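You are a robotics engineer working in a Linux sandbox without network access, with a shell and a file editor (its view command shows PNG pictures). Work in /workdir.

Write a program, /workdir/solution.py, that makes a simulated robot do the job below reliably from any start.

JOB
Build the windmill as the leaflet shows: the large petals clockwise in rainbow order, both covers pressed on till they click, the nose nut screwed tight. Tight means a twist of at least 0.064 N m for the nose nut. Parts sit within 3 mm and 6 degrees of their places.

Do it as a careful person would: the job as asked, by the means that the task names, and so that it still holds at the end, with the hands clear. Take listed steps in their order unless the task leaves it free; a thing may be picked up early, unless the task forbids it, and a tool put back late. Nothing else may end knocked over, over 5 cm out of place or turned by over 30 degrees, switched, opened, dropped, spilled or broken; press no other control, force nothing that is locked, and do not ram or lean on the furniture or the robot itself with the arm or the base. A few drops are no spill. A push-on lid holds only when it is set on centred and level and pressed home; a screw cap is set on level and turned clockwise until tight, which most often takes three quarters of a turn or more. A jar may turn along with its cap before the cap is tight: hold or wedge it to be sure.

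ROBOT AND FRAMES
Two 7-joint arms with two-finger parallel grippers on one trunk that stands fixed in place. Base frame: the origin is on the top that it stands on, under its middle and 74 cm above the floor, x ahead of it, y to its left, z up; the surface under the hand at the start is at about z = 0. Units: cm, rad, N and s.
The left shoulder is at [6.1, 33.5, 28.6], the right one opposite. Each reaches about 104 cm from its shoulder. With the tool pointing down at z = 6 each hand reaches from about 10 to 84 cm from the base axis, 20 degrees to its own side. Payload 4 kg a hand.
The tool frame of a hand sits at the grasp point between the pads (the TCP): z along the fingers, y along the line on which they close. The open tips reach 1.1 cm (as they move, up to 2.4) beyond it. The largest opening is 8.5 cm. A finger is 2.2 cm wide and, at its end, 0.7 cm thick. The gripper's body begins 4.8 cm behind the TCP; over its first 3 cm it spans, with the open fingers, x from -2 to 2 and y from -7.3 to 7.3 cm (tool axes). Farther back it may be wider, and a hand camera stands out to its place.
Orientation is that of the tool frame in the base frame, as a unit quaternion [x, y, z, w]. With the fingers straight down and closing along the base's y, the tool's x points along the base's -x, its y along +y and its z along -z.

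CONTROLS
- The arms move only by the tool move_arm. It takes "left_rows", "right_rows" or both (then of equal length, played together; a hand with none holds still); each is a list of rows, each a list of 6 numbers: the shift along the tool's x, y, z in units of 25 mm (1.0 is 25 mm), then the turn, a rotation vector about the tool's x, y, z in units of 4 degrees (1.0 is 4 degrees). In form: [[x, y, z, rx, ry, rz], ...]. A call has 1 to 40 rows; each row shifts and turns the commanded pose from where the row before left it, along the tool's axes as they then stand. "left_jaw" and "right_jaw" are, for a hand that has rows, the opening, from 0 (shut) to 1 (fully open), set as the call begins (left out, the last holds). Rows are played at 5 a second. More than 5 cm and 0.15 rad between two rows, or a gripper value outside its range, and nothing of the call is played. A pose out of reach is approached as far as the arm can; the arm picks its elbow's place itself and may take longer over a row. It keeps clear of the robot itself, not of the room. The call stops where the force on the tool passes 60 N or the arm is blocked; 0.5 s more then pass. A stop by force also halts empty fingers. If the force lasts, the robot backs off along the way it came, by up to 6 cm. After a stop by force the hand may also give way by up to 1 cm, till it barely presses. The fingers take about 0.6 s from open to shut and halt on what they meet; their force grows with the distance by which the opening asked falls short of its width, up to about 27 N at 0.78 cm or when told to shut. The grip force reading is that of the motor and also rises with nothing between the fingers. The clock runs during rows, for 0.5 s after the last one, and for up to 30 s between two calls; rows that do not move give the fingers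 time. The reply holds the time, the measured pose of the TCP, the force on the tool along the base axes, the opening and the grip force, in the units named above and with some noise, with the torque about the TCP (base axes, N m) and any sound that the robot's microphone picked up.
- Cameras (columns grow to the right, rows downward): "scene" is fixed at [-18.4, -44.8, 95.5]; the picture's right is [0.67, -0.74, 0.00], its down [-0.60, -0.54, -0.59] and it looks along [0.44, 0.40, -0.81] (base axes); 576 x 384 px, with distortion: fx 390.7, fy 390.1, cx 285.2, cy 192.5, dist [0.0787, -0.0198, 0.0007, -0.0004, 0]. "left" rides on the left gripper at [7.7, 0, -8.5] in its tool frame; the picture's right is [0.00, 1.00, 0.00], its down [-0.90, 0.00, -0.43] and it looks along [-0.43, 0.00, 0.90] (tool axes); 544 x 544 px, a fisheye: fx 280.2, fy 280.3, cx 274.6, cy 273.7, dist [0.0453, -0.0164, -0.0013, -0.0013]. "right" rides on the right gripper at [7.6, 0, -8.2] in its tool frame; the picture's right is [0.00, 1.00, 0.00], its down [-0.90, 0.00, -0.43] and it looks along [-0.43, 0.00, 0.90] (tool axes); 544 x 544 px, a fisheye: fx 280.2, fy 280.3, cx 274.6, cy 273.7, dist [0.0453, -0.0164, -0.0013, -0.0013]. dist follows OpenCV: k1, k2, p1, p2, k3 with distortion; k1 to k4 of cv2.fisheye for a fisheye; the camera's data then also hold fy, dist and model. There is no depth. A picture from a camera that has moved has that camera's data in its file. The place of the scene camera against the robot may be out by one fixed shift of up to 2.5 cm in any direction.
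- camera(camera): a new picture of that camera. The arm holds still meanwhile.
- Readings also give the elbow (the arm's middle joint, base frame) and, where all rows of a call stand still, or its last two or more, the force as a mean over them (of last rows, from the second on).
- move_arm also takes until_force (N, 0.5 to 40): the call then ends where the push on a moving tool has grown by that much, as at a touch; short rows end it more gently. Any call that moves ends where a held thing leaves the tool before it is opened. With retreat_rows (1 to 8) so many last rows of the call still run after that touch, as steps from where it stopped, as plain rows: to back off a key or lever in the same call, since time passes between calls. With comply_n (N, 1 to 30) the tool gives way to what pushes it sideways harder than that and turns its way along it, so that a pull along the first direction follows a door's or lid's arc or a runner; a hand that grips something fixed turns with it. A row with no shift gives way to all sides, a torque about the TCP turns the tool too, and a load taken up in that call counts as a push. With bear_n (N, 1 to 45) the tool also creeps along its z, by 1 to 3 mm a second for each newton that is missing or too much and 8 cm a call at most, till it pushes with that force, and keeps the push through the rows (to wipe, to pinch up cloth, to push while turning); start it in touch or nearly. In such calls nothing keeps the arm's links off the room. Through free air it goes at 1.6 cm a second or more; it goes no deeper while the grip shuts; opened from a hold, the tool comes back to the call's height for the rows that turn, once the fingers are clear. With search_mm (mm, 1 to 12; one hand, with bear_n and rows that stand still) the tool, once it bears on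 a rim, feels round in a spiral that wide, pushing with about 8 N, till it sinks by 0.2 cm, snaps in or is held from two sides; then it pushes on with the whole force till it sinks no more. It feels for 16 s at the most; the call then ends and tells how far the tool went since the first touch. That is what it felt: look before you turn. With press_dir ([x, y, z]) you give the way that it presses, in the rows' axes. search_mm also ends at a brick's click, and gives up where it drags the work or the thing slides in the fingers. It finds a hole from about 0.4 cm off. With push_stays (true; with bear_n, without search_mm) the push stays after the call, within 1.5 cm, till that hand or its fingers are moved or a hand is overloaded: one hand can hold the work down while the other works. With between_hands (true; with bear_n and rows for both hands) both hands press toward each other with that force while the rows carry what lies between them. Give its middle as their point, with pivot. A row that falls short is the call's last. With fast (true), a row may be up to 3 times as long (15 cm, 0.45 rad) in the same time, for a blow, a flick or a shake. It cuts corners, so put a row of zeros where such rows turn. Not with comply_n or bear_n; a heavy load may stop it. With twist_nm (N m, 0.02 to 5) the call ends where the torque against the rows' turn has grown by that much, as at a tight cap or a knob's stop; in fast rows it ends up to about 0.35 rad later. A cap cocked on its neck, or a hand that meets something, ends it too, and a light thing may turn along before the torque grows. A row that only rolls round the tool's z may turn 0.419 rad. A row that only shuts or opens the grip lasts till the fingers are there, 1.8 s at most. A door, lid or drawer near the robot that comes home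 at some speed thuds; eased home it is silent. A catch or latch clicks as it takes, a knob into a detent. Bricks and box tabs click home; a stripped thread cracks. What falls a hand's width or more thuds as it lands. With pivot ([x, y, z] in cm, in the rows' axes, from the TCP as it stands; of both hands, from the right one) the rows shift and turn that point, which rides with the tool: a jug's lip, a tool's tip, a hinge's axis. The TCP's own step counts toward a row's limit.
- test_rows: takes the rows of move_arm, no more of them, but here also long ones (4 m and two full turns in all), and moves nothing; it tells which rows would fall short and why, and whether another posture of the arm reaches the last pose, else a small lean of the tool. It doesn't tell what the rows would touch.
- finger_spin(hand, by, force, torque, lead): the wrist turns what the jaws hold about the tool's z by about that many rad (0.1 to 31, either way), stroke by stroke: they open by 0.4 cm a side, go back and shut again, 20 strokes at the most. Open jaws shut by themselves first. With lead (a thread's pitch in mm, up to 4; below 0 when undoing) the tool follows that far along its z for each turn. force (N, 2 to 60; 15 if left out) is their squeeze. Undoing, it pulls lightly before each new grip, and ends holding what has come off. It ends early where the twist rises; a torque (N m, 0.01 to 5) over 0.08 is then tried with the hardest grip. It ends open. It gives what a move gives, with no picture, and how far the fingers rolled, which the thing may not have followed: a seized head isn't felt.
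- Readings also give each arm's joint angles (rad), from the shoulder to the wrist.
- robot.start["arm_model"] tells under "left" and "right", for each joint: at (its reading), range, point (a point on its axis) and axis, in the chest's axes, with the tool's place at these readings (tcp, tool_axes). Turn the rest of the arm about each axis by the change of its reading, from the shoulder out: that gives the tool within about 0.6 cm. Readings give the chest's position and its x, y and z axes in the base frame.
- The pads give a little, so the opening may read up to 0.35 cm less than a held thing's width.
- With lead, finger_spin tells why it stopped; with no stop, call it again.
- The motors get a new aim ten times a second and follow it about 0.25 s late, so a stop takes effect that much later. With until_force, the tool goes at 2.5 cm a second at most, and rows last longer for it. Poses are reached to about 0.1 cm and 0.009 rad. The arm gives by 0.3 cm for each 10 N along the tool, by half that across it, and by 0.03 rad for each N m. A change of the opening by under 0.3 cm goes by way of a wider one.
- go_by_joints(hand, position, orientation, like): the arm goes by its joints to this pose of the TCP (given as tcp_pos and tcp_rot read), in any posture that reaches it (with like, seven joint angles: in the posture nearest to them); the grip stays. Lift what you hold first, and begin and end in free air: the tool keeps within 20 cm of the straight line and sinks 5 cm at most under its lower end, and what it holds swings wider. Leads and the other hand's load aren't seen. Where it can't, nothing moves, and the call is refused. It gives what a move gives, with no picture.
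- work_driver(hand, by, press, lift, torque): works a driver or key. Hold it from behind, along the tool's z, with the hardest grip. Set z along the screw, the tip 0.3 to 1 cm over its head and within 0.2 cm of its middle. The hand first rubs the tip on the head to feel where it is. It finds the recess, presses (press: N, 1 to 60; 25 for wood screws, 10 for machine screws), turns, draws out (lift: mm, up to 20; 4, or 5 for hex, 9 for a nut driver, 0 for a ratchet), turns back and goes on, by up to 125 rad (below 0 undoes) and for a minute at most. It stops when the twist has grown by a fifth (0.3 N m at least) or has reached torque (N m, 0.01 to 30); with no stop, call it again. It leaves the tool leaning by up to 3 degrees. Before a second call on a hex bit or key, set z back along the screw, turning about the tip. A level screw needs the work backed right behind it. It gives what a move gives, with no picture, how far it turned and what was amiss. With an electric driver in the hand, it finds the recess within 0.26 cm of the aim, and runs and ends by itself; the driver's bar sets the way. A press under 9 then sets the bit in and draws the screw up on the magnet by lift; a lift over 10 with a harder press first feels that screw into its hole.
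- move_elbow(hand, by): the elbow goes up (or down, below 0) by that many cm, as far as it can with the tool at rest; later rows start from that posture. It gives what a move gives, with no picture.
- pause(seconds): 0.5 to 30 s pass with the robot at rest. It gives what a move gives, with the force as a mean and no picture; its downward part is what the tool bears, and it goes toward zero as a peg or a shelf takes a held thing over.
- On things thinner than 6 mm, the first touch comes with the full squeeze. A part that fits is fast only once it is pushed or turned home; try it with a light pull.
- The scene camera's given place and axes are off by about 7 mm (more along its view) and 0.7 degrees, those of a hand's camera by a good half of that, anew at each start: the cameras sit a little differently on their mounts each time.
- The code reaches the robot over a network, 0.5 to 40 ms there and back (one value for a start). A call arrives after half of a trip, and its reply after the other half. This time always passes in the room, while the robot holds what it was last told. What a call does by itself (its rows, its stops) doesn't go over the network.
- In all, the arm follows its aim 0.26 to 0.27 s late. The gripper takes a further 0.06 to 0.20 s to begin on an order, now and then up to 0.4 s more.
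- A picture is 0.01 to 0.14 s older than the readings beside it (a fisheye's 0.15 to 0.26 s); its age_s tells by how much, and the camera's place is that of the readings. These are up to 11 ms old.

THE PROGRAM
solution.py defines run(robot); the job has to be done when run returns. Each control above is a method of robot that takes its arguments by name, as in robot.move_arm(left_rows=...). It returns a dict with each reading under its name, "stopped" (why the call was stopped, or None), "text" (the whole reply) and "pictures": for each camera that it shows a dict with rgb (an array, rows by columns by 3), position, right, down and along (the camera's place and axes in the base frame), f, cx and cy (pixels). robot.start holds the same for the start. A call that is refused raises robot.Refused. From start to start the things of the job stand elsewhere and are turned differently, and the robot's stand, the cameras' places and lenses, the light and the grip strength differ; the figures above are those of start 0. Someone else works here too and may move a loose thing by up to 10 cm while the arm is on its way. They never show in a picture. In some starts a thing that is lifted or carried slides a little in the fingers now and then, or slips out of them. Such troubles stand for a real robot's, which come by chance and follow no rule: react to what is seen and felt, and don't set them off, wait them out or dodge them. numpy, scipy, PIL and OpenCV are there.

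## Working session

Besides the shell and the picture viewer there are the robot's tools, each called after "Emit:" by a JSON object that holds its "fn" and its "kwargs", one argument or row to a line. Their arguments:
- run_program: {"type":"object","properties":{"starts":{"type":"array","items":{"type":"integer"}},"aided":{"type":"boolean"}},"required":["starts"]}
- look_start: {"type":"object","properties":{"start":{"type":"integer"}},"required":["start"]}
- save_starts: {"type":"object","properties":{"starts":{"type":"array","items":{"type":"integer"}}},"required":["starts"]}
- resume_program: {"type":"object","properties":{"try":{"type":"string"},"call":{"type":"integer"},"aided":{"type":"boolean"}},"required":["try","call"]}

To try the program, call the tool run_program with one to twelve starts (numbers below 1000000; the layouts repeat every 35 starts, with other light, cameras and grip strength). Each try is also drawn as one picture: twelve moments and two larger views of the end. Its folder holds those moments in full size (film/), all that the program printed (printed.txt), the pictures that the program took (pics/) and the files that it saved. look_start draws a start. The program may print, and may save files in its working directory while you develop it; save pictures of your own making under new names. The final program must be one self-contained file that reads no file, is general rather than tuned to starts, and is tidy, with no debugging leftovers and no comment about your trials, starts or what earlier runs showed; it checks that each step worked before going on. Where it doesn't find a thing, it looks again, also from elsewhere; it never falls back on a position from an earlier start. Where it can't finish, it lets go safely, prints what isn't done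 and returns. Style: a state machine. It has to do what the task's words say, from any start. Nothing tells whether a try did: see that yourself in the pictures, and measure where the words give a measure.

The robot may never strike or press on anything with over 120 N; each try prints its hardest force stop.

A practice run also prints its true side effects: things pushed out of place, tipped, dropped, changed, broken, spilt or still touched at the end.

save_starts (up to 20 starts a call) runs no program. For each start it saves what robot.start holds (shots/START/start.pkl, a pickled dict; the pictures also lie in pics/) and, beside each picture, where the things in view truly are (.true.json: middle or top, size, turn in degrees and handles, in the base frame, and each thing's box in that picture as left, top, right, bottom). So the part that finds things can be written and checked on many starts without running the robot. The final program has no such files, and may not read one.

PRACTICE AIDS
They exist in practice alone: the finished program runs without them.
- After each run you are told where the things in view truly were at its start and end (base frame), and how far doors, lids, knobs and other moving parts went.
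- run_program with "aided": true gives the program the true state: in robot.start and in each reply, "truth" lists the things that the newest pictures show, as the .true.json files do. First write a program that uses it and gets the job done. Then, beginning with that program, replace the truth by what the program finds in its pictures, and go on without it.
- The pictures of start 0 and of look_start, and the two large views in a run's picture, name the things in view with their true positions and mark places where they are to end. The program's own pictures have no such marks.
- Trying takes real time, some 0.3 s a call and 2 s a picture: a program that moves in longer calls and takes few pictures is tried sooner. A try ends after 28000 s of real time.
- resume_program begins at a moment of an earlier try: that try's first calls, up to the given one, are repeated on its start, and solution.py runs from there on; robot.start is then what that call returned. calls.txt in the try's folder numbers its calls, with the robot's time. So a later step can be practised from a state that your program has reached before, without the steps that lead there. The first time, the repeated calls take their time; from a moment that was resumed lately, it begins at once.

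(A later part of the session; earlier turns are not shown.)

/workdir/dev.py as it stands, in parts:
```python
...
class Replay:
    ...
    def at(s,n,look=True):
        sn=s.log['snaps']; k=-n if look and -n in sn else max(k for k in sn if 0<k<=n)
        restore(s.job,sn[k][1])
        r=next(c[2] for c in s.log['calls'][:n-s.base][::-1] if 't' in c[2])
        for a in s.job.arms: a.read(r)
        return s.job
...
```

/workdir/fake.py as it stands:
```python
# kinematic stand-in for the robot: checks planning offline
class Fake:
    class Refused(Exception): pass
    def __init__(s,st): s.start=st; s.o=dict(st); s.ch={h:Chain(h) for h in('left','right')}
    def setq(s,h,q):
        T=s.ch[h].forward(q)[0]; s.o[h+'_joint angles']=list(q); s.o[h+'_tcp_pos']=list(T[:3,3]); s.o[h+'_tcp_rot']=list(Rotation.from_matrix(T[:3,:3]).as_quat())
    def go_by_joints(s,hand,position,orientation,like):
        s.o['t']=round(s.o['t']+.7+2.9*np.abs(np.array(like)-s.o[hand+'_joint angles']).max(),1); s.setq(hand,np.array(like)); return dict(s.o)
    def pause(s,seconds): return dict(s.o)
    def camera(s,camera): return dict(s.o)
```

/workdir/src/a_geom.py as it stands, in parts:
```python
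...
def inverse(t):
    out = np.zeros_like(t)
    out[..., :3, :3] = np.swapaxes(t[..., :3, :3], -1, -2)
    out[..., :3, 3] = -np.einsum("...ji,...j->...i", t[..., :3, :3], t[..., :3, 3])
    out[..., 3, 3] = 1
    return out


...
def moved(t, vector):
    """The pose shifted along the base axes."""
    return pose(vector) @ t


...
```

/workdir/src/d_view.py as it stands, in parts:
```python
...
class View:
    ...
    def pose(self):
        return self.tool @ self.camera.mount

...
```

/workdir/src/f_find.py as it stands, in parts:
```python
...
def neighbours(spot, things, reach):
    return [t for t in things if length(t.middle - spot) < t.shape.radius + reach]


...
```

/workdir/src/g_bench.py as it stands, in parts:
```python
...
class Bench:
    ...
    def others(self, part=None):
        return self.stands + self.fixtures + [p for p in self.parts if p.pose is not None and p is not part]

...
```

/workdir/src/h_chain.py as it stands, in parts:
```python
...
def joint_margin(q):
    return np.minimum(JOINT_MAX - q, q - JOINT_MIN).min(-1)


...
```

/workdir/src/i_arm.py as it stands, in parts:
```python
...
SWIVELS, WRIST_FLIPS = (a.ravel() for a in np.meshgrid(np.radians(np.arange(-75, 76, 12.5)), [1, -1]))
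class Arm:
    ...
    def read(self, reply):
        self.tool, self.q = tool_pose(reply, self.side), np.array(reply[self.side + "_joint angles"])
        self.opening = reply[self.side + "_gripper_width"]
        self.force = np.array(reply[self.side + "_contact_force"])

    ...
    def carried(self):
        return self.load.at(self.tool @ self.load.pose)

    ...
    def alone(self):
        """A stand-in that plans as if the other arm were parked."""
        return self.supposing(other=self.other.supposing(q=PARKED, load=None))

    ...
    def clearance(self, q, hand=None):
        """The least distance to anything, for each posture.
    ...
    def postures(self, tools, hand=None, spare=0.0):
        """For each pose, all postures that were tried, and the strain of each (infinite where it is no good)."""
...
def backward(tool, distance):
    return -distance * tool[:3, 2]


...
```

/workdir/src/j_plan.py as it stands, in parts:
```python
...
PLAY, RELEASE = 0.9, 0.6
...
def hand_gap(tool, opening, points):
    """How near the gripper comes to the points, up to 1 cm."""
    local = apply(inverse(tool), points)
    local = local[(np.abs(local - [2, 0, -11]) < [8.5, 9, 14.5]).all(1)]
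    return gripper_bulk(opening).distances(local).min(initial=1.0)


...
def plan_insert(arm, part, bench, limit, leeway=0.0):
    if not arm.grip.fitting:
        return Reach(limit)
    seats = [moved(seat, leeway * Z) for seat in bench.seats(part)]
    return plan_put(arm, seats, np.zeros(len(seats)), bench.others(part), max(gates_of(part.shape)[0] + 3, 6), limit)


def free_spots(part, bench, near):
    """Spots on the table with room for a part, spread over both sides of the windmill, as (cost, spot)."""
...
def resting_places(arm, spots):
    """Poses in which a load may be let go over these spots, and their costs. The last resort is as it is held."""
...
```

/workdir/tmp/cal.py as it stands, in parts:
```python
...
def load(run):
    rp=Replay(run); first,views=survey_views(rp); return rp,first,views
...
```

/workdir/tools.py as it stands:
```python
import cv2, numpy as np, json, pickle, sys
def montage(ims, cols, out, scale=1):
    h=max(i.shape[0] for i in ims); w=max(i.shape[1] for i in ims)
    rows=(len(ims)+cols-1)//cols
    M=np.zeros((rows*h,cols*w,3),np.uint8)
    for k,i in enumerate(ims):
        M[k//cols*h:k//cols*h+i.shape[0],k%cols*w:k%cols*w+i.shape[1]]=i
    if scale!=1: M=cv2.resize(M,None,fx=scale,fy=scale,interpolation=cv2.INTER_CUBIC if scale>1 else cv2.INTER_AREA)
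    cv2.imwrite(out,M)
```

```bash
cd /workdir && sed -n 292,345p src/k_job.py; cat src/h_chain.py
```

```text
        self.take(arm, place, held)
        if aside < 0.4 and lean < 0.3 and -0.5 < above < gates_of(part.shape)[-1] - 0.2 and arm.grip.fitting:
            self.seat, self.aside, arm.heard = seat, 0 * Z, ""
            return State.TIGHTEN if part.shape is NUT else State.LOWER
        if lift[:2].any():
            arm.glide(moved(arm.tool, lift[2] * Z), moved(arm.tool, lift), until_force=6)
        arm.rise(5)
        return State.DECIDE

    def take(self, arm, place, held):
        """Moves in on the part and shuts the fingers, which centre and square it between them."""
        target = place @ inverse(held)
        arm.glide(target @ shift(z=-1.8), until_force=8)
        arm.settle(target, until_force=6)
        if gap(arm.tool, target)[0] > 0.25:
            raise Trouble("the fingers met something on their way in")
        error = untwist(inverse(arm.tool) @ target) * [1, 0, 1, 0, 1, 0]
        arm.set_opening(0)
        note("shut", arm.opening, "of", arm.grip.width)  #D
        if not max(arm.grip.width - 0.45, EMPTY) < arm.opening < arm.grip.width + 0.3:
            arm.set_opening(max(arm.grip.opening, arm.opening + RELEASE))
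            raise Trouble("the fingers did not close on it as they should")
        arm.load = self.part.at(twist(error) @ held)

    def release(self, arm, by=RELEASE, back=RETREAT):
        width, arm.load = max(arm.grip.width, arm.opening if arm.load else 0), None
        arm.set_opening(width + by)
        arm.back_off(back)

    def decide(self):
        """With the part in hand: on to its seat, to the other hand, or back onto the table."""
        arm = self.arm
        if not self.check_hold(arm, self.look(arm)) or self.clearing or self.setbacks > 1:
            return State.LAY_DOWN
        limit = np.inf if self.passes else PASSING_COST + 3
        self.reach = plan_insert(arm.alone, self.part, self.bench, limit, leeway=0.25)
        if self.reach.way:
            return State.INSERT
        return State.HAND_OVER if self.passes < 2 else State.LAY_DOWN

    def hand_over(self):
        giver, taker, part = self.arm, self.arm.other, self.part
        offers = []
        for cost, grip, relative in partners(giver)[:10]:
            loaded = taker.alone.supposing(load=part.at(inverse(grip.pose)), grip=grip, opening=grip.width)
            offers.append((cost + plan_insert(loaded, part, self.bench, PASSING_COST).cost, grip, relative))
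        for _, taker.grip, relative in sorted(offers, key=lambda offer: offer[0])[:4]:
            meeting = plan_pass(giver, relative, taker.grip)
            if meeting:
                break
        else:
            return State.LAY_DOWN
        (posture, reach), held = meeting, inverse(relative) @ giver.load.pose
        self.passes += 1


# ----------------------------------------------------------------------------------------------
# The arms: kinematics, room to move, paths
# ----------------------------------------------------------------------------------------------

UPPER_ARM, FOREARM, HAND_LENGTH = 42.08, 31.43, 30.95
JOINT_MAX = np.array([3.05, 2.19, 3.05, 2.53, 3.05, 2.04, 3.05])
JOINT_MIN = np.array([-3.05, -2.19, -3.05, 0.25, -3.05, -2.04, -3.05])
HALF_TURN = np.diag([-1.0, -1.0, 1.0])
HAND_BALLS = np.array([[0, 0, -26, 5], [0, 0, -21, 4.8], [0, 0, -16, 4.8], [0, 0, -11, 4.4], [0, 0, -6.5, 3.2],
                       [0, 4.8, -7, 2.7], [0, -4.8, -7, 2.7], [0, 4.8, -4, 2.7], [0, -4.8, -4, 2.7],
                       [8, 0, -9.8, 2.4], [-4, 0, -10, 2.8], [5.6, 2.5, -15.5, 2.8], [5.6, -2.5, -15.5, 2.8]])
ARM_RADII = np.array([5, 5, 5, 5, 6.2, 5, 4.8, 4.8, 4.8, 5.4])


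def about(axis, angle):
    """Rotation matrices about y (axis 1) or z (axis 2), for an array of angles."""
    i, j = (axis + 1) % 3, (axis + 2) % 3
    out = np.zeros(np.shape(angle) + (3, 3))
    out[..., axis, axis] = 1
    out[..., i, i] = out[..., j, j] = np.cos(angle)
    out[..., j, i] = np.sin(angle)
    out[..., i, j] = -np.sin(angle)
    return out


def joint_margin(q):
    return np.minimum(JOINT_MAX - q, q - JOINT_MIN).min(-1)


class Chain:
    """The kinematics of one arm. All methods but follow take arrays of postures or poses."""

    def __init__(self, side):
        self.sign = 1 if side == "left" else -1
        self.shoulder = np.array([6.0, 33.0 * self.sign, 28.58])
        self.senses = np.array([-self.sign, 1, self.sign, 1, self.sign, 1, self.sign])

    def forward(self, q):
        """The tool's pose, the elbow, the wrist and the joints' axes."""
        angles = np.asarray(q) * self.senses
        frames = list(itertools.accumulate((about(2 - k % 2, angles[..., k]) for k in range(7)), np.matmul))
        aside = -0.64 * self.sign * frames[2][..., 1]
        elbow = self.shoulder + 1.18 * self.sign * frames[0][..., 1] + UPPER_ARM * frames[1][..., 2] + aside
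        wrist = elbow + aside + FOREARM * frames[3][..., 2]
        tool = np.zeros(angles.shape[:-1] + (4, 4))
        tool[..., :3, :3] = frames[6] @ HALF_TURN
        tool[..., :3, 3] = wrist + HAND_LENGTH * frames[5][..., 2]
        tool[..., 3, 3] = 1
        axes = np.stack([frames[k][..., 2 - k % 2] * self.senses[k] for k in range(7)], -2)
        return tool, elbow, wrist, axes

    def backward(self, tool, swivel, wrist_flip):
        """The postures that reach a pose, with the elbow swung out of the upright plane by the swivel."""
        centre = tool[..., :3, 3] - HAND_LENGTH * tool[..., :3, 2]
        shoulder, wrist = self.shoulder, centre
        for _ in range(3):
            span, along = length(wrist - shoulder), unit(wrist - shoulder)
            bend = np.arccos(np.clip((span ** 2 - UPPER_ARM ** 2 - FOREARM ** 2) / (2 * UPPER_ARM * FOREARM), -1, 1))
            rise = np.arctan2(FOREARM * np.sin(bend), UPPER_ARM + FOREARM * np.cos(bend))[..., None]
            level = unit(np.cross(Z, along))
            out = np.cross(along, level) * np.cos(swivel)[..., None] + level * np.sin(swivel)[..., None]
            upper, hinge = along * np.cos(rise) + out * np.sin(rise), np.cross(out, along)
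            ahead = np.where(np.cross(upper, hinge)[..., 2] < 0, -1, 1)
            first = np.arctan2(ahead * upper[..., 1], ahead * upper[..., 0])
            across = about(2, first)[..., 1]
            shoulder, wrist = self.shoulder + 1.18 * self.sign * across, centre + 1.28 * self.sign * hinge
        third = np.arctan2((np.cross(across, hinge) * upper).sum(-1), (across * hinge).sum(-1))
        forearm = np.stack([np.cross(hinge, upper), hinge, upper], -1) @ about(1, bend)
        m = np.swapaxes(forearm, -1, -2) @ tool[..., :3, :3] @ HALF_TURN
        angles = (first, ahead * np.arccos(np.clip(upper[..., 2], -1, 1)), third, bend,
                  np.arctan2(wrist_flip * m[..., 1, 2], wrist_flip * m[..., 0, 2]),
                  wrist_flip * np.arccos(np.clip(m[..., 2, 2], -1, 1)),
                  np.arctan2(wrist_flip * m[..., 2, 1], -wrist_flip * m[..., 2, 0]))
        return np.stack(np.broadcast_arrays(*angles), -1) * self.senses

    def follow(self, q, goal):
        """The postures on the tool's straight way to a goal, each the least change from the last."""
        trail = [np.asarray(q, float)]
        for target in between(self.forward(q)[0], goal, 1.5, 0.08) + [goal]:
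            tool, elbow, wrist, axes = self.forward(trail[-1])
            levers = tool[:3, 3] - np.array([self.shoulder] * 2 + [elbow] * 2 + [wrist] * 3)
            jacobian = np.r_[np.cross(axes, levers).T / 30, axes.T]
            error = np.r_[(target - tool)[:3, 3] / 30, turn_vector(target @ inverse(tool))]
            trail.append(trail[-1] + jacobian.T @ np.linalg.solve(jacobian @ jacobian.T + 1e-4 * np.eye(6), error))
        return np.array(trail)

    def balls(self, q, on_hand):
        """Centres and radii of balls that cover the arm, with the given ones (in the tool frame) at the end."""
        tool, elbow, wrist, _ = self.forward(q)
        arm = [self.shoulder + (elbow - self.shoulder) * k for k in (0.3, 0.48, 0.65, 0.83, 1)]
        arm += [elbow + (wrist - elbow) * k for k in (0.2, 0.4, 0.6, 0.8, 1)]
        hand = on_hand[:, :3] @ np.swapaxes(tool[..., :3, :3], -1, -2) + tool[..., None, :3, 3]
        return np.concatenate([np.stack(arm, -2), hand], -2), np.r_[ARM_RADII, on_hand[:, 3]]


def between(start, goal, step, angle):
    """Evenly spaced poses on the straight way from one pose to another, the goal included."""
    spin = turn_vector(inverse(start) @ goal)
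    way = goal[:3, 3] - start[:3, 3]
    n = max(1, math.ceil(max(length(way) / step, length(spin) / angle)))
    return [moved(start @ turn(spin * k / n), way * k / n) for k in range(1, n + 1)]


def to_box(points, low, high):
    return length(np.maximum(np.maximum(low - points, points - high), 0))


def to_post(points, foot, top):
    return to_box(points, np.r_[foot[:2], 0], np.r_[foot[:2], top])


class Room:
    """What the arms keep away from. The walls are known by their distance from the cradle."""

    LEFT_WALL, FAR_WALL = 64.5, 43.0

    def __init__(self):
        self.axle = None
        self.leaflet = None
        self.rotor_top = 0.0

    def to_walls(self, points):
        if self.axle is None:
            return np.minimum(41 - points[..., 1], 68 - points[..., 0])
        return np.minimum(self.axle[1] + self.LEFT_WALL - points[..., 1], self.axle[0] + self.FAR_WALL - points[..., 0])

    def to_leaflet(self, points):
        if self.leaflet is not None:
            return LEAFLET.distances(apply(inverse(self.leaflet), points))
        if self.axle is None:
            return to_box(points, (47, -99, 0), (99, 99, 27))
        return to_box(points, self.axle + [18, 3, 0], self.axle + [45, 58, 27])

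    def to_mast(self, points):
        """The mast counts as a wall from its place backward, so that no arm reaches round behind it."""
        foot = np.minimum(to_post(points, np.zeros(2), 1) - 5.2, to_box(points, (-12, -3.5, 0), (7.2, 3.5, 10)))
        return np.minimum(foot, to_box(points, (-99, 0, 0), (-2, 0, 120)) - 2.5)

    def to_table_edge(self, points):
        return np.minimum(points - self.axle - TABLE_LOW, self.axle + TABLE_HIGH - points)[..., :2].min(-1)

    def to_windmill(self, points):
        if self.axle is None:
            return points[..., 2] - 17
        aside = length(points[..., :2] - self.axle[:2])
        rotor = np.hypot(np.maximum(aside - 13.5, 0), np.maximum(points[..., 2] - self.rotor_top, 0))
        return np.minimum(to_post(points, self.axle, 16) - 1.3, rotor)

    def to_furniture(self, points):
        return np.minimum(np.minimum(self.to_walls(points), self.to_leaflet(points)), self.to_mast(points))
```

```bash
cd /workdir && cat src/i_arm.py; cat dev.py; cat tmp/harness_base.py
```

```text
class Trouble(Exception):
    """A step did not go as planned."""


class Refusal(Trouble):
    """The robot turned a call down."""


ABOVE_PARTS = 5.5
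EMPTY = 0.07
STILL = [0.0] * 6
PARKED = np.array([0, -0.3, 0, 1.0, 0, 1.2, np.pi / 2])
UPWARD = np.array([0, 2, 0, 0.6, 0, 0, 0])
SWIVELS, WRIST_FLIPS = (a.ravel() for a in np.meshgrid(np.radians(np.arange(-75, 76, 12.5)), [1, -1]))


class Arm:
    """One arm with its gripper and camera. load is the thing that it holds, placed in the tool frame."""

    def __init__(self, robot, side, room):
        self.robot, self.side, self.room = robot, side, room
        self.chain, self.camera = Chain(side), Camera(robot.start, side)
        self.other = self.load = self.grip = None
        self.heard, self.came_by, self.random = "", [], np.random.default_rng(2)
        self.read(robot.start)

    def read(self, reply):
        self.tool, self.q = tool_pose(reply, self.side), np.array(reply[self.side + "_joint angles"])
        self.opening = reply[self.side + "_gripper_width"]
        self.force = np.array(reply[self.side + "_contact_force"])

    def call(self, control, **arguments):
        try:
            reply = getattr(self.robot, control)(**arguments)
        except self.robot.Refused as refusal:
            raise Refusal(refusal) from None
        self.read(reply)
        self.other.read(reply)
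        self.heard += reply.get("heard") or ""
        if self.has_dropped or self.other.has_dropped:
            raise Trouble("it has slipped out of the fingers")
        return reply

    @property
    def has_dropped(self):
        """Whether the fingers that should hold the load have shut on nothing, or on the axle."""
        if self.load is None or not self.grip.width:
            return False
        at_axle = to_post(self.tool[:3, 3], self.room.axle, AXLE_TOP) < 2.5
        return self.opening < (max(self.grip.width - 0.9, EMPTY) if at_axle else EMPTY)

    @property
    def carried(self):
        return self.load.at(self.tool @ self.load.pose)

    @property
    def gripper(self):
        return Thing("gripper", gripper_in_view(self.opening), None, self.tool)

    def supposing(self, **changes):
        """A stand-in for planning, with some of the arm's state changed."""
        stand_in = copy.copy(self)
        vars(stand_in).update(changes)
        return stand_in

    @property
    def alone(self):
        """A stand-in that plans as if the other arm were parked."""
        return self.supposing(other=self.other.supposing(q=PARKED, load=None))

    def look(self):
        readings = self.call("pause", seconds=0.5)
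        return View({**readings, "pictures": self.robot.camera(camera=self.side)["pictures"]}, self.camera)

    # Room to move

    def hand_balls(self):
        tip, half = finger_reach(min(self.opening, FULL_OPENING)), self.opening / 2 + 0.6
        balls = [HAND_BALLS, [[0, side * half, tip - back, 1.7] for side in (-1, 1) for back in (1.1, 3)]]
        if self.load:
            points = self.load.cloud
            cells = np.unique(np.floor(points / 2.5), axis=0, return_inverse=True)[1].ravel()
            for cell in (points[cells == k] for k in range(cells.max() + 1)):
                balls.append([[*cell.mean(0), length(cell - cell.mean(0)).max()]])
        return np.concatenate(balls)

    def clearance(self, q, hand=None):
        """The least distance to anything, for each posture.

        Without hand balls the gripper is at work, and is only kept from the robot's shoulders and its own arm."""
        centres, radii = self.chain.balls(q, HAND_BALLS if hand is None else hand)
        on_hand, on_gripper = len(ARM_RADII), len(ARM_RADII) + 3
        theirs, their_radii = self.other.chain.balls(self.other.q, self.other.hand_balls())
        apart = (cdist(centres.reshape(-1, 3), theirs) - their_radii - 1.5).min(1).reshape(centres.shape[:-1])
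        floor = centres[..., 2] - (3.0 if hand is None else ABOVE_PARTS)
        near = np.min([self.room.to_furniture(centres), self.room.to_windmill(centres), floor, apart], 0)
        if hand is None:
            near[..., on_gripper:] = np.inf
        elif self.load:
            near[..., -1] = np.minimum(near[..., -1], self.room.to_table_edge(centres[..., -1, :]) + radii[-1])
        near = np.minimum(near, to_post(centres, self.other.chain.shoulder, 30) - 6.5)
        near[..., 5:] = np.minimum(near[..., 5:], to_post(centres[..., 5:, :], self.chain.shoulder, 30) - 6.5)
        own = length(centres[..., on_hand:, None, :] - centres[..., None, :4, :]).min(-1) - 6
        near[..., on_hand:] = np.minimum(near[..., on_hand:], own)
        return (near - radii).min(-1)

    def postures(self, tools, hand=None, spare=0.0):
        """For each pose, all postures that were tried, and the strain of each (infinite where it is no good)."""
        q = self.chain.backward(np.asarray(tools)[:, None], SWIVELS, WRIST_FLIPS)
        margin = joint_margin(q)
        good = margin > 0.07
        clear = np.concatenate([self.clearance(some, hand) for some in np.array_split(q[good], len(q) // 40 + 1)])
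        clear -= spare
        strain = np.full(margin.shape, np.inf)
        strain[good] = np.where(clear > 0, 0.3 * np.maximum(3 - clear, 0), np.inf)
        strain += 0.6 * np.abs(SWIVELS) + 5 * np.maximum(0.35 - margin, 0) + 3 * np.maximum(0.4 - np.abs(q[..., 5]), 0)
        return q, strain + 0.5 * (WRIST_FLIPS < 0)

    def effort(self, q):
        return 0.35 * np.abs(q - self.q).max(-1) + 0.1 * np.abs(q - self.q).sum(-1)

    def route(self, goal):
        """Postures between which the joints can run straight from here to the goal, or None."""
        hand, ends = self.hand_balls(), np.array([self.q, goal])
        at_ends = self.clearance(ends, hand)

        def free(a, b):
            line = np.linspace(a, b, int(np.abs(b - a).max() / 0.05) + 3, axis=-2)
            from_ends = np.abs(line[..., None, :] - ends).max(-1)
            needed = np.minimum((at_ends - 0.3 + 6 * from_ends).min(-1), 1.5 - 0.1 * attempt)
            return (self.clearance(line, hand) > needed).all(-1)

        def shortened(way):
            if len(way) == 1:
                return []
            k = next(k for k in range(len(way) - 1, 0, -1) if k == 1 or free(way[0], way[k]))
            return [way[k]] + shortened(way[k:])

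        random, trees = self.random, ([[self.q]], [[goal]])
        for attempt in range(15):
            tips = [np.array([branch[-1] for branch in tree]) for tree in trees]
            detours = [np.array([np.abs(np.diff(b, axis=0)).max(1).sum() for b in tree]) for tree in trees]
            lengths = 1.5 * cdist(*tips, "chebyshev") + detours[0][:, None] + detours[1]
            for i, j in zip(*np.unravel_index(np.argsort(lengths, axis=None)[:40], lengths.shape)):
                if free(tips[0][i], tips[1][j]):
                    return shortened(trees[0][i] + trees[1][j][::-1])
            vias = self.q + (goal - self.q) * np.clip(random.uniform(-0.3, 1.3, (50, 1)), 0, 1)
            vias += 0.1 * min(attempt + 1, 8) * (random.normal(size=vias.shape) - np.outer(random.random(50), UPWARD))
            vias = vias[(joint_margin(vias) > 0.07) & (self.clearance(vias, hand) > 1.5)]
            vias = np.array([*vias, *self.came_by])
            for tree, tip, detour in zip(trees, tips, detours) if len(vias) else ():
                near = (cdist(vias, tip, "chebyshev") + 0.5 * detour).argmin(1)
                tree += [tree[k] + [via] for via, k, good in zip(vias, near, free(tip[near], vias)) if good]
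        return None

    # Moves

    def travel(self, route):
        self.came_by = [self.q, *route[:-1]]
        for q in route:
            self._swing(self.q, q)

    def go(self, goal):
        route = self.route(goal)
        if not route:
            raise Trouble(f"the {self.side} arm has no free way")
        self.travel(route)

    def _swing(self, start, goal):
        """Goes by the joints, in stretches that keep the tool near its straight way and that the robot accepts."""
        tools = self.chain.forward(np.linspace(start, goal, 15))[0]
        way, span = tools[:, :3, 3], np.abs(goal - start).max()
        stray = length(way - np.linspace(way[0], way[-1], 15)).max()
        direct = stray < 13 and way[:, 2].min() > min(way[0, 2], way[-1, 2]) - 3 and span < 2.8
        if direct and self._jump(goal):
            return
        if span > 0.3:
            self._swing(start, (start + goal) / 2)
            self._swing((start + goal) / 2, goal)
        elif self.glide(*tools[7::7])["stopped"]:
            raise Trouble(f"the {self.side} arm was stopped on its way")

    def _jump(self, goal):
        target = self.chain.forward(goal)[0]
        for _ in range(3):
            try:
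                reply = self.call("go_by_joints", hand=self.side, position=target[:3, 3].tolist(), like=goal.tolist(),
                                  orientation=Rotation.from_matrix(target[:3, :3]).as_quat().tolist())
            except Refusal:
                note("refused", self.side, self.q, goal)  #D
                return False
            if reply["stopped"] and "left the tool" not in reply["stopped"]:
                raise Trouble(f"the {self.side} arm was stopped: {reply['stopped']}")
            if gap(self.tool, target)[0] < 1.0:
                return True
        raise Trouble(f"the {self.side} arm did not arrive")

    def go_to_one_of(self, tools, costs):
        """Goes to the pose that is best by its cost and by the arm's ease; tells whether there was one."""
        q, strain = self.postures(tools, self.hand_balls(), spare=1.2)
        total = strain + self.effort(q) + np.asarray(costs)[:, None]
        for k in np.argsort(total, axis=None)[:8]:
            route = np.isfinite(total.flat[k]) and self.route(q.reshape(-1, 7)[k])
            if route:
                self.travel(route)
                return True
        return False

    @property
    def parked(self):
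        return np.r_[PARKED[:6], np.clip(self.q[6], -2.5, 2.5)]

    def park(self):
        if np.abs(self.q - self.parked).max() > 0.25:
            self.go(self.parked)

    def glide(self, *goals, step=1.5, opening=None, **limits):
        """Moves the tool straight through the goals, from where it is measured to be."""
        poses = [self.tool]
        for goal in goals:
            poses += between(poses[-1], goal, step, 0.06 * step)
        rows = [(untwist(inverse(a) @ b) / np.repeat([2.5, rad(4)], 3)).tolist() for a, b in zip(poses, poses[1:])]
        for k in range(0, len(rows), 40):
            reply = self.play(rows[k:k + 40], opening, **limits)
            if reply["stopped"]:
                break
        return reply

    def settle(self, goal, **limits):
        """Glides to a pose slowly, and makes up for what it fell short."""
        for _ in range(4):
            reply = self.glide(goal, step=0.4, **limits)
            distance, angle = gap(self.tool, goal)
            if reply["stopped"] or distance < 0.06 and angle < 0.012:
                break

    def lower(self, by, force, step=0.15):
        """Goes straight down; tells whether it met something."""
        return bool(self.glide(moved(self.tool, -by * Z), step=step, until_force=force)["stopped"])

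    def ease(self):
        """Goes up till the hand no longer presses."""
        for _ in range(10):
            if self.force[2] < 3.5:
                break
            row = np.r_[self.tool[2, :3] * min(self.force[2] / 25, 0.6) / 2.5, 0, 0, 0]
            self.play([row.tolist()] + [STILL] * 2)

    def rub(self):
        """Makes two small circles while pressing lightly."""
        ring = [moved(self.tool, point) for point in circle(0.15, -0.35, 8)]
        self.glide(*ring, *ring[::-1], moved(self.tool, -0.35 * Z))
        self.ease()

    def _straight(self, direction, most):
        """The postures, 1 cm apart, through which the arm has room to take the tool in a direction."""
        trail, floor = [self.q], min(self.clearance(self.q), 0) - 0.5
        for far in range(1, most + 1):
            q = self.chain.follow(trail[-1], moved(self.tool, far * direction))[-1]
            if joint_margin(q) < 0.03 or self.clearance(q) < floor:
                break
            trail.append(q)
        return np.array(trail)

    def back_off(self, by):
        far = len(self._straight(backward(self.tool, 1), by)) - 1
        if far:
            self.glide(self.tool @ shift(z=-far))

    def rise(self, least=0):
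        """Goes straight up until the hand is in free air, or as near to that as it can get."""
        clear = self.clearance(self._straight(Z, 20), self.hand_balls())
        height = max(np.argmax(clear >= min(0.5, clear.max() - 0.2)), min(least, len(clear) - 1))
        goal = moved(self.tool, height * Z)
        if height and self.glide(moved(self.tool, min(height, 2) * Z), until_force=15)["stopped"]:
            raise Trouble(f"the {self.side} hand is held back")
        if height > 2:
            self.glide(goal)

    def play(self, rows, opening=None, **limits):
        jaw = {} if opening is None else {self.side + "_jaw": float(np.clip(opening / FULL_OPENING, 0, 1))}
        return self.call("move_arm", **{self.side + "_rows": rows}, **jaw, **limits)

    def set_opening(self, opening):
        return self.play([STILL] * 3, opening)


def backward(tool, distance):
    return -distance * tool[:3, 2]


def looking(arm, spot, distance, yaw, lean):
    """The tool pose from which the camera has a spot a little above the middle of its picture."""
    axes = turn(Z * yaw) @ turn(-Y * lean) @ DOWN
    sight = np.array([-math.sin(rad(14)), 0, math.cos(rad(14))])
    return moved(axes, spot - apply(axes, arm.camera.mount[:3, 3] + distance * sight))


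def look_at(arm, spot, distance, side=None, lean=0.0):
    """Takes a picture of a spot from as near the wished side and distance as the arm can get.

    The side is an angle; at zero the camera looks back toward the arm's shoulder."""
    back = math.atan2(*(arm.chain.shoulder - spot)[1::-1]) + (side or 0)
    choices = list(itertools.product(np.radians(np.arange(-180, 180, 15)), (-0.25, 0, 0.25), (1, 1.25, 1.6)))
    tools = [looking(arm, spot, distance * far, back + yaw, lean + more) for yaw, more, far in choices]
    costs = [(0 if side is None else 2 * abs(yaw)) + 2.5 * abs(more) + 3 * (far - 1) for yaw, more, far in choices]
    return arm.look() if arm.go_to_one_of(tools, costs) else None
import glob,pickle,json,time,sys,os
for f in sorted(glob.glob('/workdir/src/*.py')): exec(compile(open(f).read(),f,'exec'))
from tools import montage
def note(*a): print('   ',*a)
np.set_printoptions(precision=3,suppress=True,linewidth=190)
PAL=np.array([[150,120,80],[255,180,220],[80,50,30],[255,255,255],[0,0,0],[255,0,0],[255,140,0],[255,255,0],[0,200,0],[0,160,160],[0,80,255],[160,0,255]],np.uint8)[:,::-1]
def truth(s):
    th={}
    for c in ('scene','left','right'):
        for t in json.load(open(f'shots/{s}/pics/000_{c}.true.json'))['things']: th[(t['name'],tuple(t['centre']))]=t
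    return list(th.values())
def start(s): return pickle.load(open(f'shots/{s}/start.pkl','rb'))
def survey(path):
    log=pickle.load(open(path,'rb'))
    cams={s:Camera(log[0],s) for s in('left','right')}
    first=[View(log[0],cams[s]) for s in cams]
    for v in first: mount_from_fingers(v)
    return first,[View(e,cams[next(iter(e['pictures']))]) for e in log[1:]]
def draw(v,things,spot=None,half=None,zoom=2,gain=1.4):
    im=cv2.resize(np.clip(v.rgb[...,::-1]*float(gain),0,255).astype(np.uint8),None,fx=zoom,fy=zoom,interpolation=cv2.INTER_CUBIC)
    for t in things:
        ch,_=visible_edges(t,v,[o for o in things if o is not t])
        for p in v.pixels(apply(t.pose,t.shape.points[ch])): cv2.circle(im,tuple(np.round((p+.5)*zoom-.5).astype(int)),0,(255,0,255) if t.colour in(GREEN,YELLOW,WHITE,TEAL) else (0,255,0))
    if spot is not None:
        c=np.clip((v.pixels(np.array(spot,float))*zoom).astype(int),half,544*zoom-half); im=im[c[1]-half:c[1]+half,c[0]-half:c[0]+half]
    return im
def zyx(T): return np.degrees(Rotation.from_matrix(T[:3,:3]).as_euler('ZYX')).round(0)
def world(path,cache=True):
    "bench+arms from a survey log"
    pk=path.replace('.pkl','_w.pkl'); st=pickle.load(open(path,'rb'))[0]
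    exec(open('/workdir/fake.py').read(),globals())
    R=Fake(st); room=Room(); L,Rt=Arm(R,'left',room),Arm(R,'right',room); L.other,Rt.other=Rt,L
    b=Bench()
    if cache and os.path.exists(pk):
        fx,ps,m=pickle.load(open(pk,'rb'))
        b.fixtures=[Thing(n,sh,c,p) for (n,sh,c),p in zip([('cradle',CRADLE,None),('axle',AXLE,None),('leaflet',LEAFLET,None),('rack',LARGE_RACK,BROWN),('rack',LARGE_RACK,BROWN),('rack',SMALL_RACK,BROWN)],fx)]
        b.axle,b.leaflet=b.fixtures[1:3]
        for p,q in zip(b.parts,ps): p.pose=q
    else:
        first,views=survey(path); b.calibrate(find_cradle(first),first+views); b.find_parts(first+views); m=[v.camera.mount for v in first]
        pickle.dump(([f.pose for f in b.fixtures],[p.pose for p in b.parts],m),open(pk,'wb'))
    L.camera.mount,Rt.camera.mount=m; room.axle=b.foot; room.leaflet=b.leaflet.pose
    return b,L,Rt,room
AX={0:(34,-3),1:(34,-8),2:(34,-13),3:(29,22),4:(34,17),5:(34,-3),6:(34,-3),7:(29,2),8:(34,-8),9:(34,-23),10:(34,-3),11:(34,-13),12:(34,-3),13:(34,7),14:(29,2),15:(34,17),16:(34,17),17:(29,-18),18:(34,17),19:(34,-13),20:(34,7),21:(34,-3),22:(34,-18),23:(34,17),24:(34,-3)}
def true_world(s):
    exec(open('/workdir/fake.py').read(),globals())
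    R=Fake(start(s)); room=Room(); L,Rt=Arm(R,'left',room),Arm(R,'right',room); L.other,Rt.other=Rt,L
    b=Bench(); A=shift(*AX[s])
    b.fixtures=[Thing('cradle',CRADLE,None,A),Thing('axle',AXLE,None,A),Thing('leaflet',LEAFLET,None,A@shift(30,28)),Thing('rack',LARGE_RACK,BROWN,A@shift(-.5,19)),Thing('rack',LARGE_RACK,BROWN,A@shift(-.5,-19)),Thing('rack',SMALL_RACK,BROWN,A@shift(14.5,-17)@turn(Z*np.pi/2))]
    b.axle,b.leaflet=b.fixtures[1:3]; room.axle=b.foot; room.leaflet=b.leaflet.pose
    sh={'axle collar':COLLAR,'large hub':LARGE_HUB,'large petal':LARGE_PETAL,'small hub':SMALL_HUB,'small petal':SMALL_PETAL,'large hub cover':LARGE_COVER,'small hub cover':SMALL_COVER,'nose nut':NUT}
    odd=[]
    for t in truth(s):
        if t['name'] not in sh: continue
        S=sh[t['name']]; T=turn(Z*rad(t['yaw']))
        if S.blades:
            if abs(t['tilt']-(38.5 if S is LARGE_PETAL else 81))<1.6: T=T@S.rests[0]
            elif t['tilt']<5: T=T@turn(Y*rad(t['tilt']))
            else: odd.append((t['name'],t['tilt'])); continue
        T=moved(T,np.array(t['centre'])-apply(T,S.middle))
        if not S.blades: T[2,3]=0
        next(p for p in b.parts if p.shape is S and p.pose is None).pose=T
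    for a in (L,Rt): a.park()
    return b,L,Rt,room,odd
def sketch(b,part,half=22,k=8,tool=None,opening=2):
    im=np.full((2*half*k,2*half*k,3),(90,130,160),np.uint8); c=part.middle
    def px(p): return np.round(np.c_[c[1]-p[:,1]+half,c[0]-p[:,0]+half]*k).astype(np.int32)
    for t in sorted(b.others(),key=lambda t:t.middle[2]):
        col=(120,120,120) if t.colour is None else tuple(map(int,PAL[t.colour]))
        if t is part: col=(255,0,255)
        for sld in t.shape.solids+t.shape.blades:
            h=cv2.convexHull(px(apply(t.pose,sld))); cv2.fillPoly(im,[h],col); cv2.polylines(im,[h],True,(0,0,0))
    if tool is not None:
        for sld in gripper_bulk(opening).solids: cv2.polylines(im,[cv2.convexHull(px(apply(tool,sld)))],True,(255,255,0))
    return im

# ---- replay of a harness run ----
import re as _re
_h=open('/workdir/harness.py').read()
exec(_h[_h.index('SHAPES='):_h.index('def run(robot)')])
class Replay:
    def __init__(s,run):
        s.dir=f'/workdir/runs/{run}'; s.log=pickle.load(open(s.dir+'/log.pkl','rb')); s.base=s.log['base']
        class R: start=s.log['start']; Refused=Exception
        s.job=Job(R()); s.bench=s.job.bench
        s.shots=[k+1+s.base for k,c in enumerate(s.log['calls']) if c[0]=='camera']
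        s.files=sorted(glob.glob(s.dir+'/pics/*.png'),key=lambda f:int(f.split('/')[-1].split('_')[0])); s.files=s.files[len(s.files)-len(s.shots):]
    def call(s,n): return s.log['calls'][n-1-s.base]
    def at(s,n,look=True):
        sn=s.log['snaps']; k=-n if look and -n in sn else max(k for k in sn if 0<k<=n)
        restore(s.job,sn[k][1])
        r=next(c[2] for c in s.log['calls'][:n-s.base][::-1] if 't' in c[2])
        for a in s.job.arms: a.read(r)
        return s.job
    def view(s,n):
        name,args,_=s.call(n); side=args['camera']
        f=s.files[s.shots.index(n)]; assert side in f
        pic=json.load(open(f[:-4]+'.json')); pic['rgb']=cv2.imread(f)[...,::-1]
        arm=s.job.arms[side=='right']
        return View({**s.call(n-1)[2],'pictures':{side:pic}},arm.camera)
    def arm(s,n): return s.job.arms[s.call(n)[1]['camera']=='right']
def crop(v,things,spot,half=200,zoom=3,gain=1.3): return draw(v,things,spot,half,zoom,gain)
def save(ims,name='tmp/v.png',cols=4):
    h=max(i.shape[0] for i in ims); w=max(i.shape[1] for i in ims); ims=[cv2.copyMakeBorder(i,0,h-i.shape[0],0,w-i.shape[1],0) for i in ims]
    cols=min(cols,len(ims)); ims+=[np.zeros_like(ims[0])]*(-len(ims)%cols)
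    cv2.imwrite(name,np.vstack([np.hstack(ims[i:i+cols]) for i in range(0,len(ims),cols)]))
def survey_views(rp):
    "fresh cameras and all survey views of a run"
    for a in rp.job.arms: a.camera.mount=Camera(rp.log['start'],a.side).mount
    first=[View(rp.log['start'],a.camera) for a in rp.job.arms]
    for v in first: mount_from_fingers(v)
    k=min(k for k in rp.log['snaps'] if k>0)
    return first,[rp.view(n) for n in rp.shots if n<=k]


# ---- development harness ----
import resource,pickle,time,os,re,traceback
RESUMES=[('016_start2',177)]
_log=open('notes.txt','w'); _calls=[]
def note(*a): print('[%d %.0f]'%(len(_calls)+_base,next((c[2]['t'] for c in _calls[::-1] if 't' in c[2]),0)),*[re.sub(r'\s+',' ',re.sub(r'stopped in row (\d+).*as far along as the tool got',r'STOP\1',str(x))) for x in a],file=_log,flush=True)
def extra(r): return [l for l in r['text'].split('\n') if not re.match(r'(t:|left_|right_|chest|head pan|truth|left joints allow|right joints allow)',l)]
_base=0
np.set_printoptions(precision=3,suppress=True,linewidth=190)
SHAPES={k:v for k,v in globals().items() if isinstance(v,Shape)}
def snapshot(job):
    b=job.bench; ix=b.parts.index; nm={id(v):k for k,v in SHAPES.items()}
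    return dict(fx=[(t.name,nm[id(t.shape)],t.colour,t.pose) for t in b.fixtures],parts=[p.pose for p in b.parts],built=[ix(p) for p in b.built],
      sockets={ix(p):k for p,k in b.sockets.items()},last={ix(p):k for p,k in b.last_seen.items()},clear=[ix(p) for p in job.clear_of_rotor],top=job.room.rotor_top,due=job.inspection_due,clicked=[ix(p) for p in job.clicked],
      part=ix(job.part) if job.part else None,arm=job.arms.index(job.arm) if job.arm else None,clearing=job.clearing,
      arms=[(a.camera.mount,a.load.pose if a.load else None,dict(vars(a.grip)) if a.grip else None) for a in job.arms])
def restore(job,d):
    b=job.bench
    b.fixtures=[Thing(n,SHAPES[s],c,p) for n,s,c,p in d['fx']]; b.axle,b.leaflet=b.fixtures[1:3]
    for p,q in zip(b.parts,d['parts']): b.place(p,q)
    b.built=[b.parts[i] for i in d['built']]; b.sockets={b.parts[i]:k for i,k in d['sockets'].items()}; b.last_seen={b.parts[i]:k for i,k in d['last'].items()}
    job.clear_of_rotor={b.parts[i] for i in d['clear']}; job.room.rotor_top=d['top']; job.inspection_due=d.get('due',False); job.clicked={b.parts[i] for i in d.get('clicked',[])}; job.room.axle=b.foot; job.room.leaflet=b.leaflet.pose
    job.part=None if d['part'] is None else b.parts[d['part']]; job.arm=None if d['arm'] is None else job.arms[d['arm']]; job.clearing=d['clearing']
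    for a,(m,l,g) in zip(job.arms,d['arms']):
        a.camera.mount=m; a.load=None if l is None else job.part.at(l); a.grip=g and Grip(**g)
def run(robot):
    global _base
    snaps={}
    class R:
        Refused=robot.Refused; start=robot.start
        def __getattr__(s,k):
            def f(**a):
                o=getattr(robot,k)(**a)
                _calls.append((k,a,{n:v for n,v in o.items() if n!='pictures'}))
                if k=='camera' and 'truth' in o: note('truth',[(t['name'][-9:],t['centre'][2],t['yaw'],t.get('tilt')) for t in o['truth'] if t['centre'][2]>7.5 and ('hub' in t['name'] or 'nut' in t['name'])])
                if k!='finger_spin' and [l for l in extra(o) if k!='camera' and not(a.get('until_force') and l.startswith('stopped') and 'changed by as much' in l)]: note('!',k,extra(o))
                return o
            return f
    state=State.SURVEY
    RESUME=None
    if robot.start['t']>1:
        import glob
        for run_,n in RESUMES:
            o=pickle.load(open(f'/workdir/runs/{run_}/log.pkl','rb')); c=[c[2] for c in o['calls'][:n-o['base']] if 't' in c[2]][-1]
            if len(RESUMES)==1 or all(length(np.subtract(c[k],robot.start[k]))<.6 for k in('left_tcp_pos','right_tcp_pos')): RESUME=run_,n
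        old=pickle.load(open(f'/workdir/runs/{RESUME[0]}/log.pkl','rb')); R.start=old['start']; _base=RESUME[1]
        job=Job(R()); name,d=old['snaps'][RESUME[1]]; restore(job,d); state=State[name]
        for a in job.arms: a.read(robot.start)
    else: job=Job(R())
    def watch(name):
        inner=getattr(job,name.lower())
        def outer():
            if name in('CHOOSE','DECIDE') and job.bench.fixtures: snaps.setdefault(len(_calls)+_base,(name,snapshot(job)))
            if name not in('CHOOSE','PICK','DECIDE','LET_GO'): note(name)
            if STOP(job,name): note('stop'); return None
            try: return inner()
            except Trouble as t: note('TROUBLE',t); raise
            except Exception: note(traceback.format_exc()); raise
        setattr(job,name.lower(),outer)
    for st in State: watch(st.name)
    def see(inner):
        def outer(arm):
            v=inner(arm)
            if job.bench.fixtures: snaps[-len(_calls)-_base]=('LOOK',snapshot(job))
            return v
        return outer
    Arm.look=see(Arm.look)
    EXPERIMENT(job)
    t0=time.time()
    try: job.run(state)
    except Exception: note(traceback.format_exc()); print(traceback.format_exc()[-600:])
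    finally:
        note('real %.0f cpu %.0f MB %d'%(time.time()-t0,time.process_time(),resource.getrusage(0).ru_maxrss/1000))
        pickle.dump(dict(start=R.start,calls=_calls,base=_base,snaps=snaps),open('log.pkl','wb'))
def STOP(job,name): return job.attempts[job.part]>=7 and name!='FINISH'
def EXPERIMENT(job): pass
```

```bash
cd /workdir && cat runs/031_start35/notes.txt | tail -40 | cut -c1-220; cat > tmp/t42.py <<'E'
exec(open('dev.py').read())
rp=Replay('031_start35'); print(sorted(rp.log['snaps'])[:8], sorted(rp.log['snaps'])[-8:])
for n,lk in ((218,True),(222,True),(226,True)):
    job=rp.at(n,lk); a=job.arm; b=job.bench; p=job.part
    print(n,a.side,a.q,a.other.q,a.opening,a.load.pose.round(3).tolist())
    print('insert',plan_insert(a.alone,p,b,np.inf,.25).cost, 'fitting',a.grip.fitting)
    seats,costs=resting_places(a,list(free_spots(p,b,a.carried.middle))); print(len(seats),costs.min())
    tools=np.array(seats)@inverse(a.load.pose); q,st=a.alone.postures(tools); print(np.isfinite(st.min(1)).sum())
    print(tools[:,2,2].round(2)[::12],tools[:,2,3].round(1)[::12])
    print('rests',[r.round(2).tolist() for r in p.shape.rests])
E
python3 tmp/t42.py
```

```text
[166 329] LOWER
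[168 336] down [ 0.1 -0.02 0.03 -0. -0. -0. ] [-0.3 -0.2 0.4] 
[172 340] hub 0.81 -0.007 0.55 1.06
[172 340] seated? large hub 0.83 639 [0.08 0.03 0.09] [0. 0. 0.]
[172 340] PLAN red petal  right cost 3.3 w 1.17 dir [ 0.21 -0. 0.98] [41. 8. 1.]
[180 358] confirm 0.84 302 0.87 [ 0. 0.02 0. 0.01 -0. -0. ]
[183 363] shut 1.22 of 1.17
[187 367] hold [0.81 0.02 0. ] False 0.82 1.22
[187 367] INSERT
[191 377] hold [0.86 0.01 0.01] False 0.86 1.22
[194 383] hold hidden True
[194 383] hub 0.8 0.0 0.55 1.05
[196 387] gate 1.71 [0. 0.] None [-0.01 -0.05 1.33 0. 0. 0. ]
[196 387] LOWER
[197 390] down [ 0.03 -0.08 -0.05 0. 0. 0. ] [-0.3 -0.7 0.8] 
[201 394] hub 0.76 -0.023 1.53 1.99
[201 394] seated? red petal 0.90 82 [ 0. -0.09 -0.1 ] [-0.02 0.08 -0.01]
[201 394] PLAN orange petal  left cost 9.0 w 1.56 dir [-0. -0.59 0.81] [ 8. -15. 1.]
[211 414] confirm 0.92 488 0.90 [ 0. 0. -0.06 0. -0.01 -0. ]
[214 419] shut 1.62 of 1.56
[218 423] hold [0.88 0.02 0.02] False 0.91 1.62
[218 423] HAND_OVER
[218 423] LAY_DOWN
[218 423] TROUBLE there is no place to lay it down
[218 423] RECOVER
[222 427] hold [0.89 0. 0. ] False 0.92 1.62
[222 427] HAND_OVER
[222 427] LAY_DOWN
[222 427] TROUBLE there is no place to lay it down
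[222 427] RECOVER
[226 431] hold [0.89 0. 0. ] False 0.91 1.62
[226 431] LAY_DOWN
[226 431] TROUBLE there is no place to lay it down
[226 431] RECOVER
[230 435] hold [0.87 0. 0. ] False 0.91 1.62
[230 435] LAY_DOWN
[230 435] TROUBLE there is no place to lay it down
[230 435] RECOVER
[230 435] stop
[230 435] real 532 cpu 104 MB 317
[-230, -226, -222, -218, -211, -208, -201, -194] [150, 172, 185, 201, 216, 220, 224, 228]
218 left [ 1.466  0.571 -0.005  1.723 -0.276  0.827  0.045] [ 0.033 -0.298  0.009  0.997  0.028  1.204  1.192] 1.62 [[-0.0, -0.808, -0.589, 1.131], [-1.0, 0.0, 0.0, -0.0], [-0.0, 0.589, -0.808, 3.4], [0.0, 0.0, 0.0, 1.0]]
insert 4.102662304957612 fitting True
192 4.453231031855573
0
[-0.98 -0.98 -0.98 -0.98 -0.98 -0.98 -0.98 -0.98 -1.   -1.   -1.   -1.   -1.   -1.   -1.   -1.  ] [4.9 4.9 4.9 4.9 4.9 4.9 4.9 4.9 4.9 4.9 4.9 4.9 4.9 4.9 4.9 4.9]
rests [[[0.98, -0.13, 0.17, 0.0], [0.0, 0.8, 0.6, 0.0], [-0.21, -0.59, 0.78, 0.0], [0.0, 0.0, 0.0, 1.0]], [[1.0, 0.04, -0.08, 0.0], [0.0, -0.88, -0.47, 0.0], [-0.09, 0.47, -0.88, 0.0], [0.0, 0.0, 0.0, 1.0]], [[0.92, -0.39, -0.0, 0.0], [0.0, 0.0, -1.0, 0.0], [0.39, 0.92, 0.0, 0.0], [0.0, 0.0, 0.0, 1.0]], [[0.91, 0.38, 0.18, 0.0], [0.0, -0.42, 0.91, 0.0], [0.42, -0.82, -0.38, 0.0], [0.0, 0.0, 0.0, 1.0]]]
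222 left [ 1.468  0.525 -0.002  1.686 -0.26   0.906  0.019] [ 0.033 -0.298  0.009  0.997  0.028  1.204  1.192] 1.62 [[-0.011, -0.797, -0.604, 1.147], [-1.0, 0.013, 0.001, -0.011], [0.007, 0.604, -0.797, 3.367], [0.0, 0.0, 0.0, 1.0]]
insert inf fitting True
192 4.514304166391853
0
[-0.98 -0.98 -0.98 -0.98 -0.98 -0.98 -0.98 -0.98 -1.   -1.   -1.   -1.   -1.   -1.   -1.   -1.  ] [4.9 4.9 4.9 4.9 4.9 4.9 4.9 4.9 4.9 4.9 4.9 4.9 4.9 4.9 4.9 4.9]
rests [[[0.98, -0.13, 0.17, 0.0], [0.0, 0.8, 0.6, 0.0], [-0.21, -0.59, 0.78, 0.0], [0.0, 0.0, 0.0, 1.0]], [[1.0, 0.04, -0.08, 0.0], [0.0, -0.88, -0.47, 0.0], [-0.09, 0.47, -0.88, 0.0], [0.0, 0.0, 0.0, 1.0]], [[0.92, -0.39, -0.0, 0.0], [0.0, 0.0, -1.0, 0.0], [0.39, 0.92, 0.0, 0.0], [0.0, 0.0, 0.0, 1.0]], [[0.91, 0.38, 0.18, 0.0], [0.0, -0.42, 0.91, 0.0], [0.42, -0.82, -0.38, 0.0], [0.0, 0.0, 0.0, 1.0]]]
226 left [ 1.494  0.483  0.035  1.646 -0.265  0.991  0.01 ] [ 0.033 -0.298  0.009  0.997  0.028  1.204  1.192] 1.62 [[-0.012, -0.797, -0.604, 1.146], [-1.0, 0.014, 0.001, -0.013], [0.008, 0.603, -0.797, 3.371], [0.0, 0.0, 0.0, 1.0]]
insert inf fitting True
192 4.589356380800816
0
[-0.98 -0.98 -0.98 -0.98 -0.98 -0.98 -0.98 -0.98 -1.   -1.   -1.   -1.   -1.   -1.   -1.   -1.  ] [4.9 4.9 4.9 4.9 4.9 4.9 4.9 4.9 4.9 4.9 4.9 4.9 4.9 4.9 4.9 4.9]
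rests [[[0.98, -0.13, 0.17, 0.0], [0.0, 0.8, 0.6, 0.0], [-0.21, -0.59, 0.78, 0.0], [0.0, 0.0, 0.0, 1.0]], [[1.0, 0.04, -0.08, 0.0], [0.0, -0.88, -0.47, 0.0], [-0.09, 0.47, -0.88, 0.0], [0.0, 0.0, 0.0, 1.0]], [[0.92, -0.39, -0.0, 0.0], [0.0, 0.0, -1.0, 0.0], [0.39, 0.92, 0.0, 0.0], [0.0, 0.0, 0.0, 1.0]], [[0.91, 0.38, 0.18, 0.0], [0.0, -0.42, 0.91, 0.0], [0.42, -0.82, -0.38, 0.0], [0.0, 0.0, 0.0, 1.0]]]
```

```bash
cd /workdir && cat > tmp/t42.py <<'E'
exec(open('dev.py').read())
rp=Replay('031_start35')
job=rp.at(222); a=job.arm; b=job.bench; p=job.part
print(b.foot, [(round(c,1),s) for c,s in free_spots(p,b,a.carried.middle)])
seats,costs=resting_places(a,list(free_spots(p,b,a.carried.middle)))
tools=np.array(seats)@inverse(a.load.pose)
print(tools[0], np.linalg.det(tools[0][:3,:3]), tools[0][:3,:3]@tools[0][:3,:3].T)
q=a.chain.backward(tools[:,None],SWIVELS,WRIST_FLIPS); m=joint_margin(q); print((m>0.07).sum(), m.shape)
c=a.alone.clearance(q[m>0.07]); print(np.sort(c)[-10:])
q,st=a.alone.postures(tools); print(st.shape, np.isfinite(st).sum(), np.isnan(st).sum())
# insert
for n in (218,222):
    job=rp.at(n); a=job.arm
    seats=[moved(s,.25*Z) for s in b.seats(p)]; tools=np.array(seats)@inverse(a.load.pose); w=a.grip.width
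    for t in tools:
        print(n,[ (th.name,round(hand_gap(t,w,th.cloud),2),round(hand_gap(t,w+RELEASE,th.cloud),2)) for th in neighbours(t[:3,3],b.others(p),20) if hand_gap(t,w+RELEASE,th.cloud)<1], a.alone.postures([t])[1].min())
E
python3 tmp/t42.py
```

```text
[33.992 -2.992 -0.   ] [(np.float64(5.1), array([23.   , 27.008,  1.   ])), (np.float64(5.4), array([17.   , 48.008,  1.   ])), (np.float64(5.5), array([23.   , 39.008,  1.   ])), (np.float64(5.1), array([23.   , 27.008,  1.   ])), (np.float64(4.5), array([ 14.   , -53.992,   1.   ])), (np.float64(4.8), array([ 53.   , -53.992,   1.   ])), (np.float64(5.5), array([ 59.   , -44.992,   1.   ])), (np.float64(5.7), array([ 41.   , -53.992,   1.   ]))]
[[-0.011 -0.98  -0.201 19.123]
 [-1.     0.011  0.003 27.864]
 [-0.     0.201 -0.98   4.896]
 [ 0.     0.     0.     1.   ]] 0.9999999999999994 [[ 1.  0. -0.]
 [ 0.  1.  0.]
 [-0.  0.  1.]]
0 (192, 26)
[]
(192, 26) 0 0
218 [('axle', np.float64(0.67), np.float64(0.45)), ('large hub', np.float64(0.46), np.float64(0.25))] 1.370640923853514
222 [('axle', np.float64(0.7), np.float64(0.44)), ('large hub', np.float64(0.43), np.float64(0.21))] 1.5299412402345458
```

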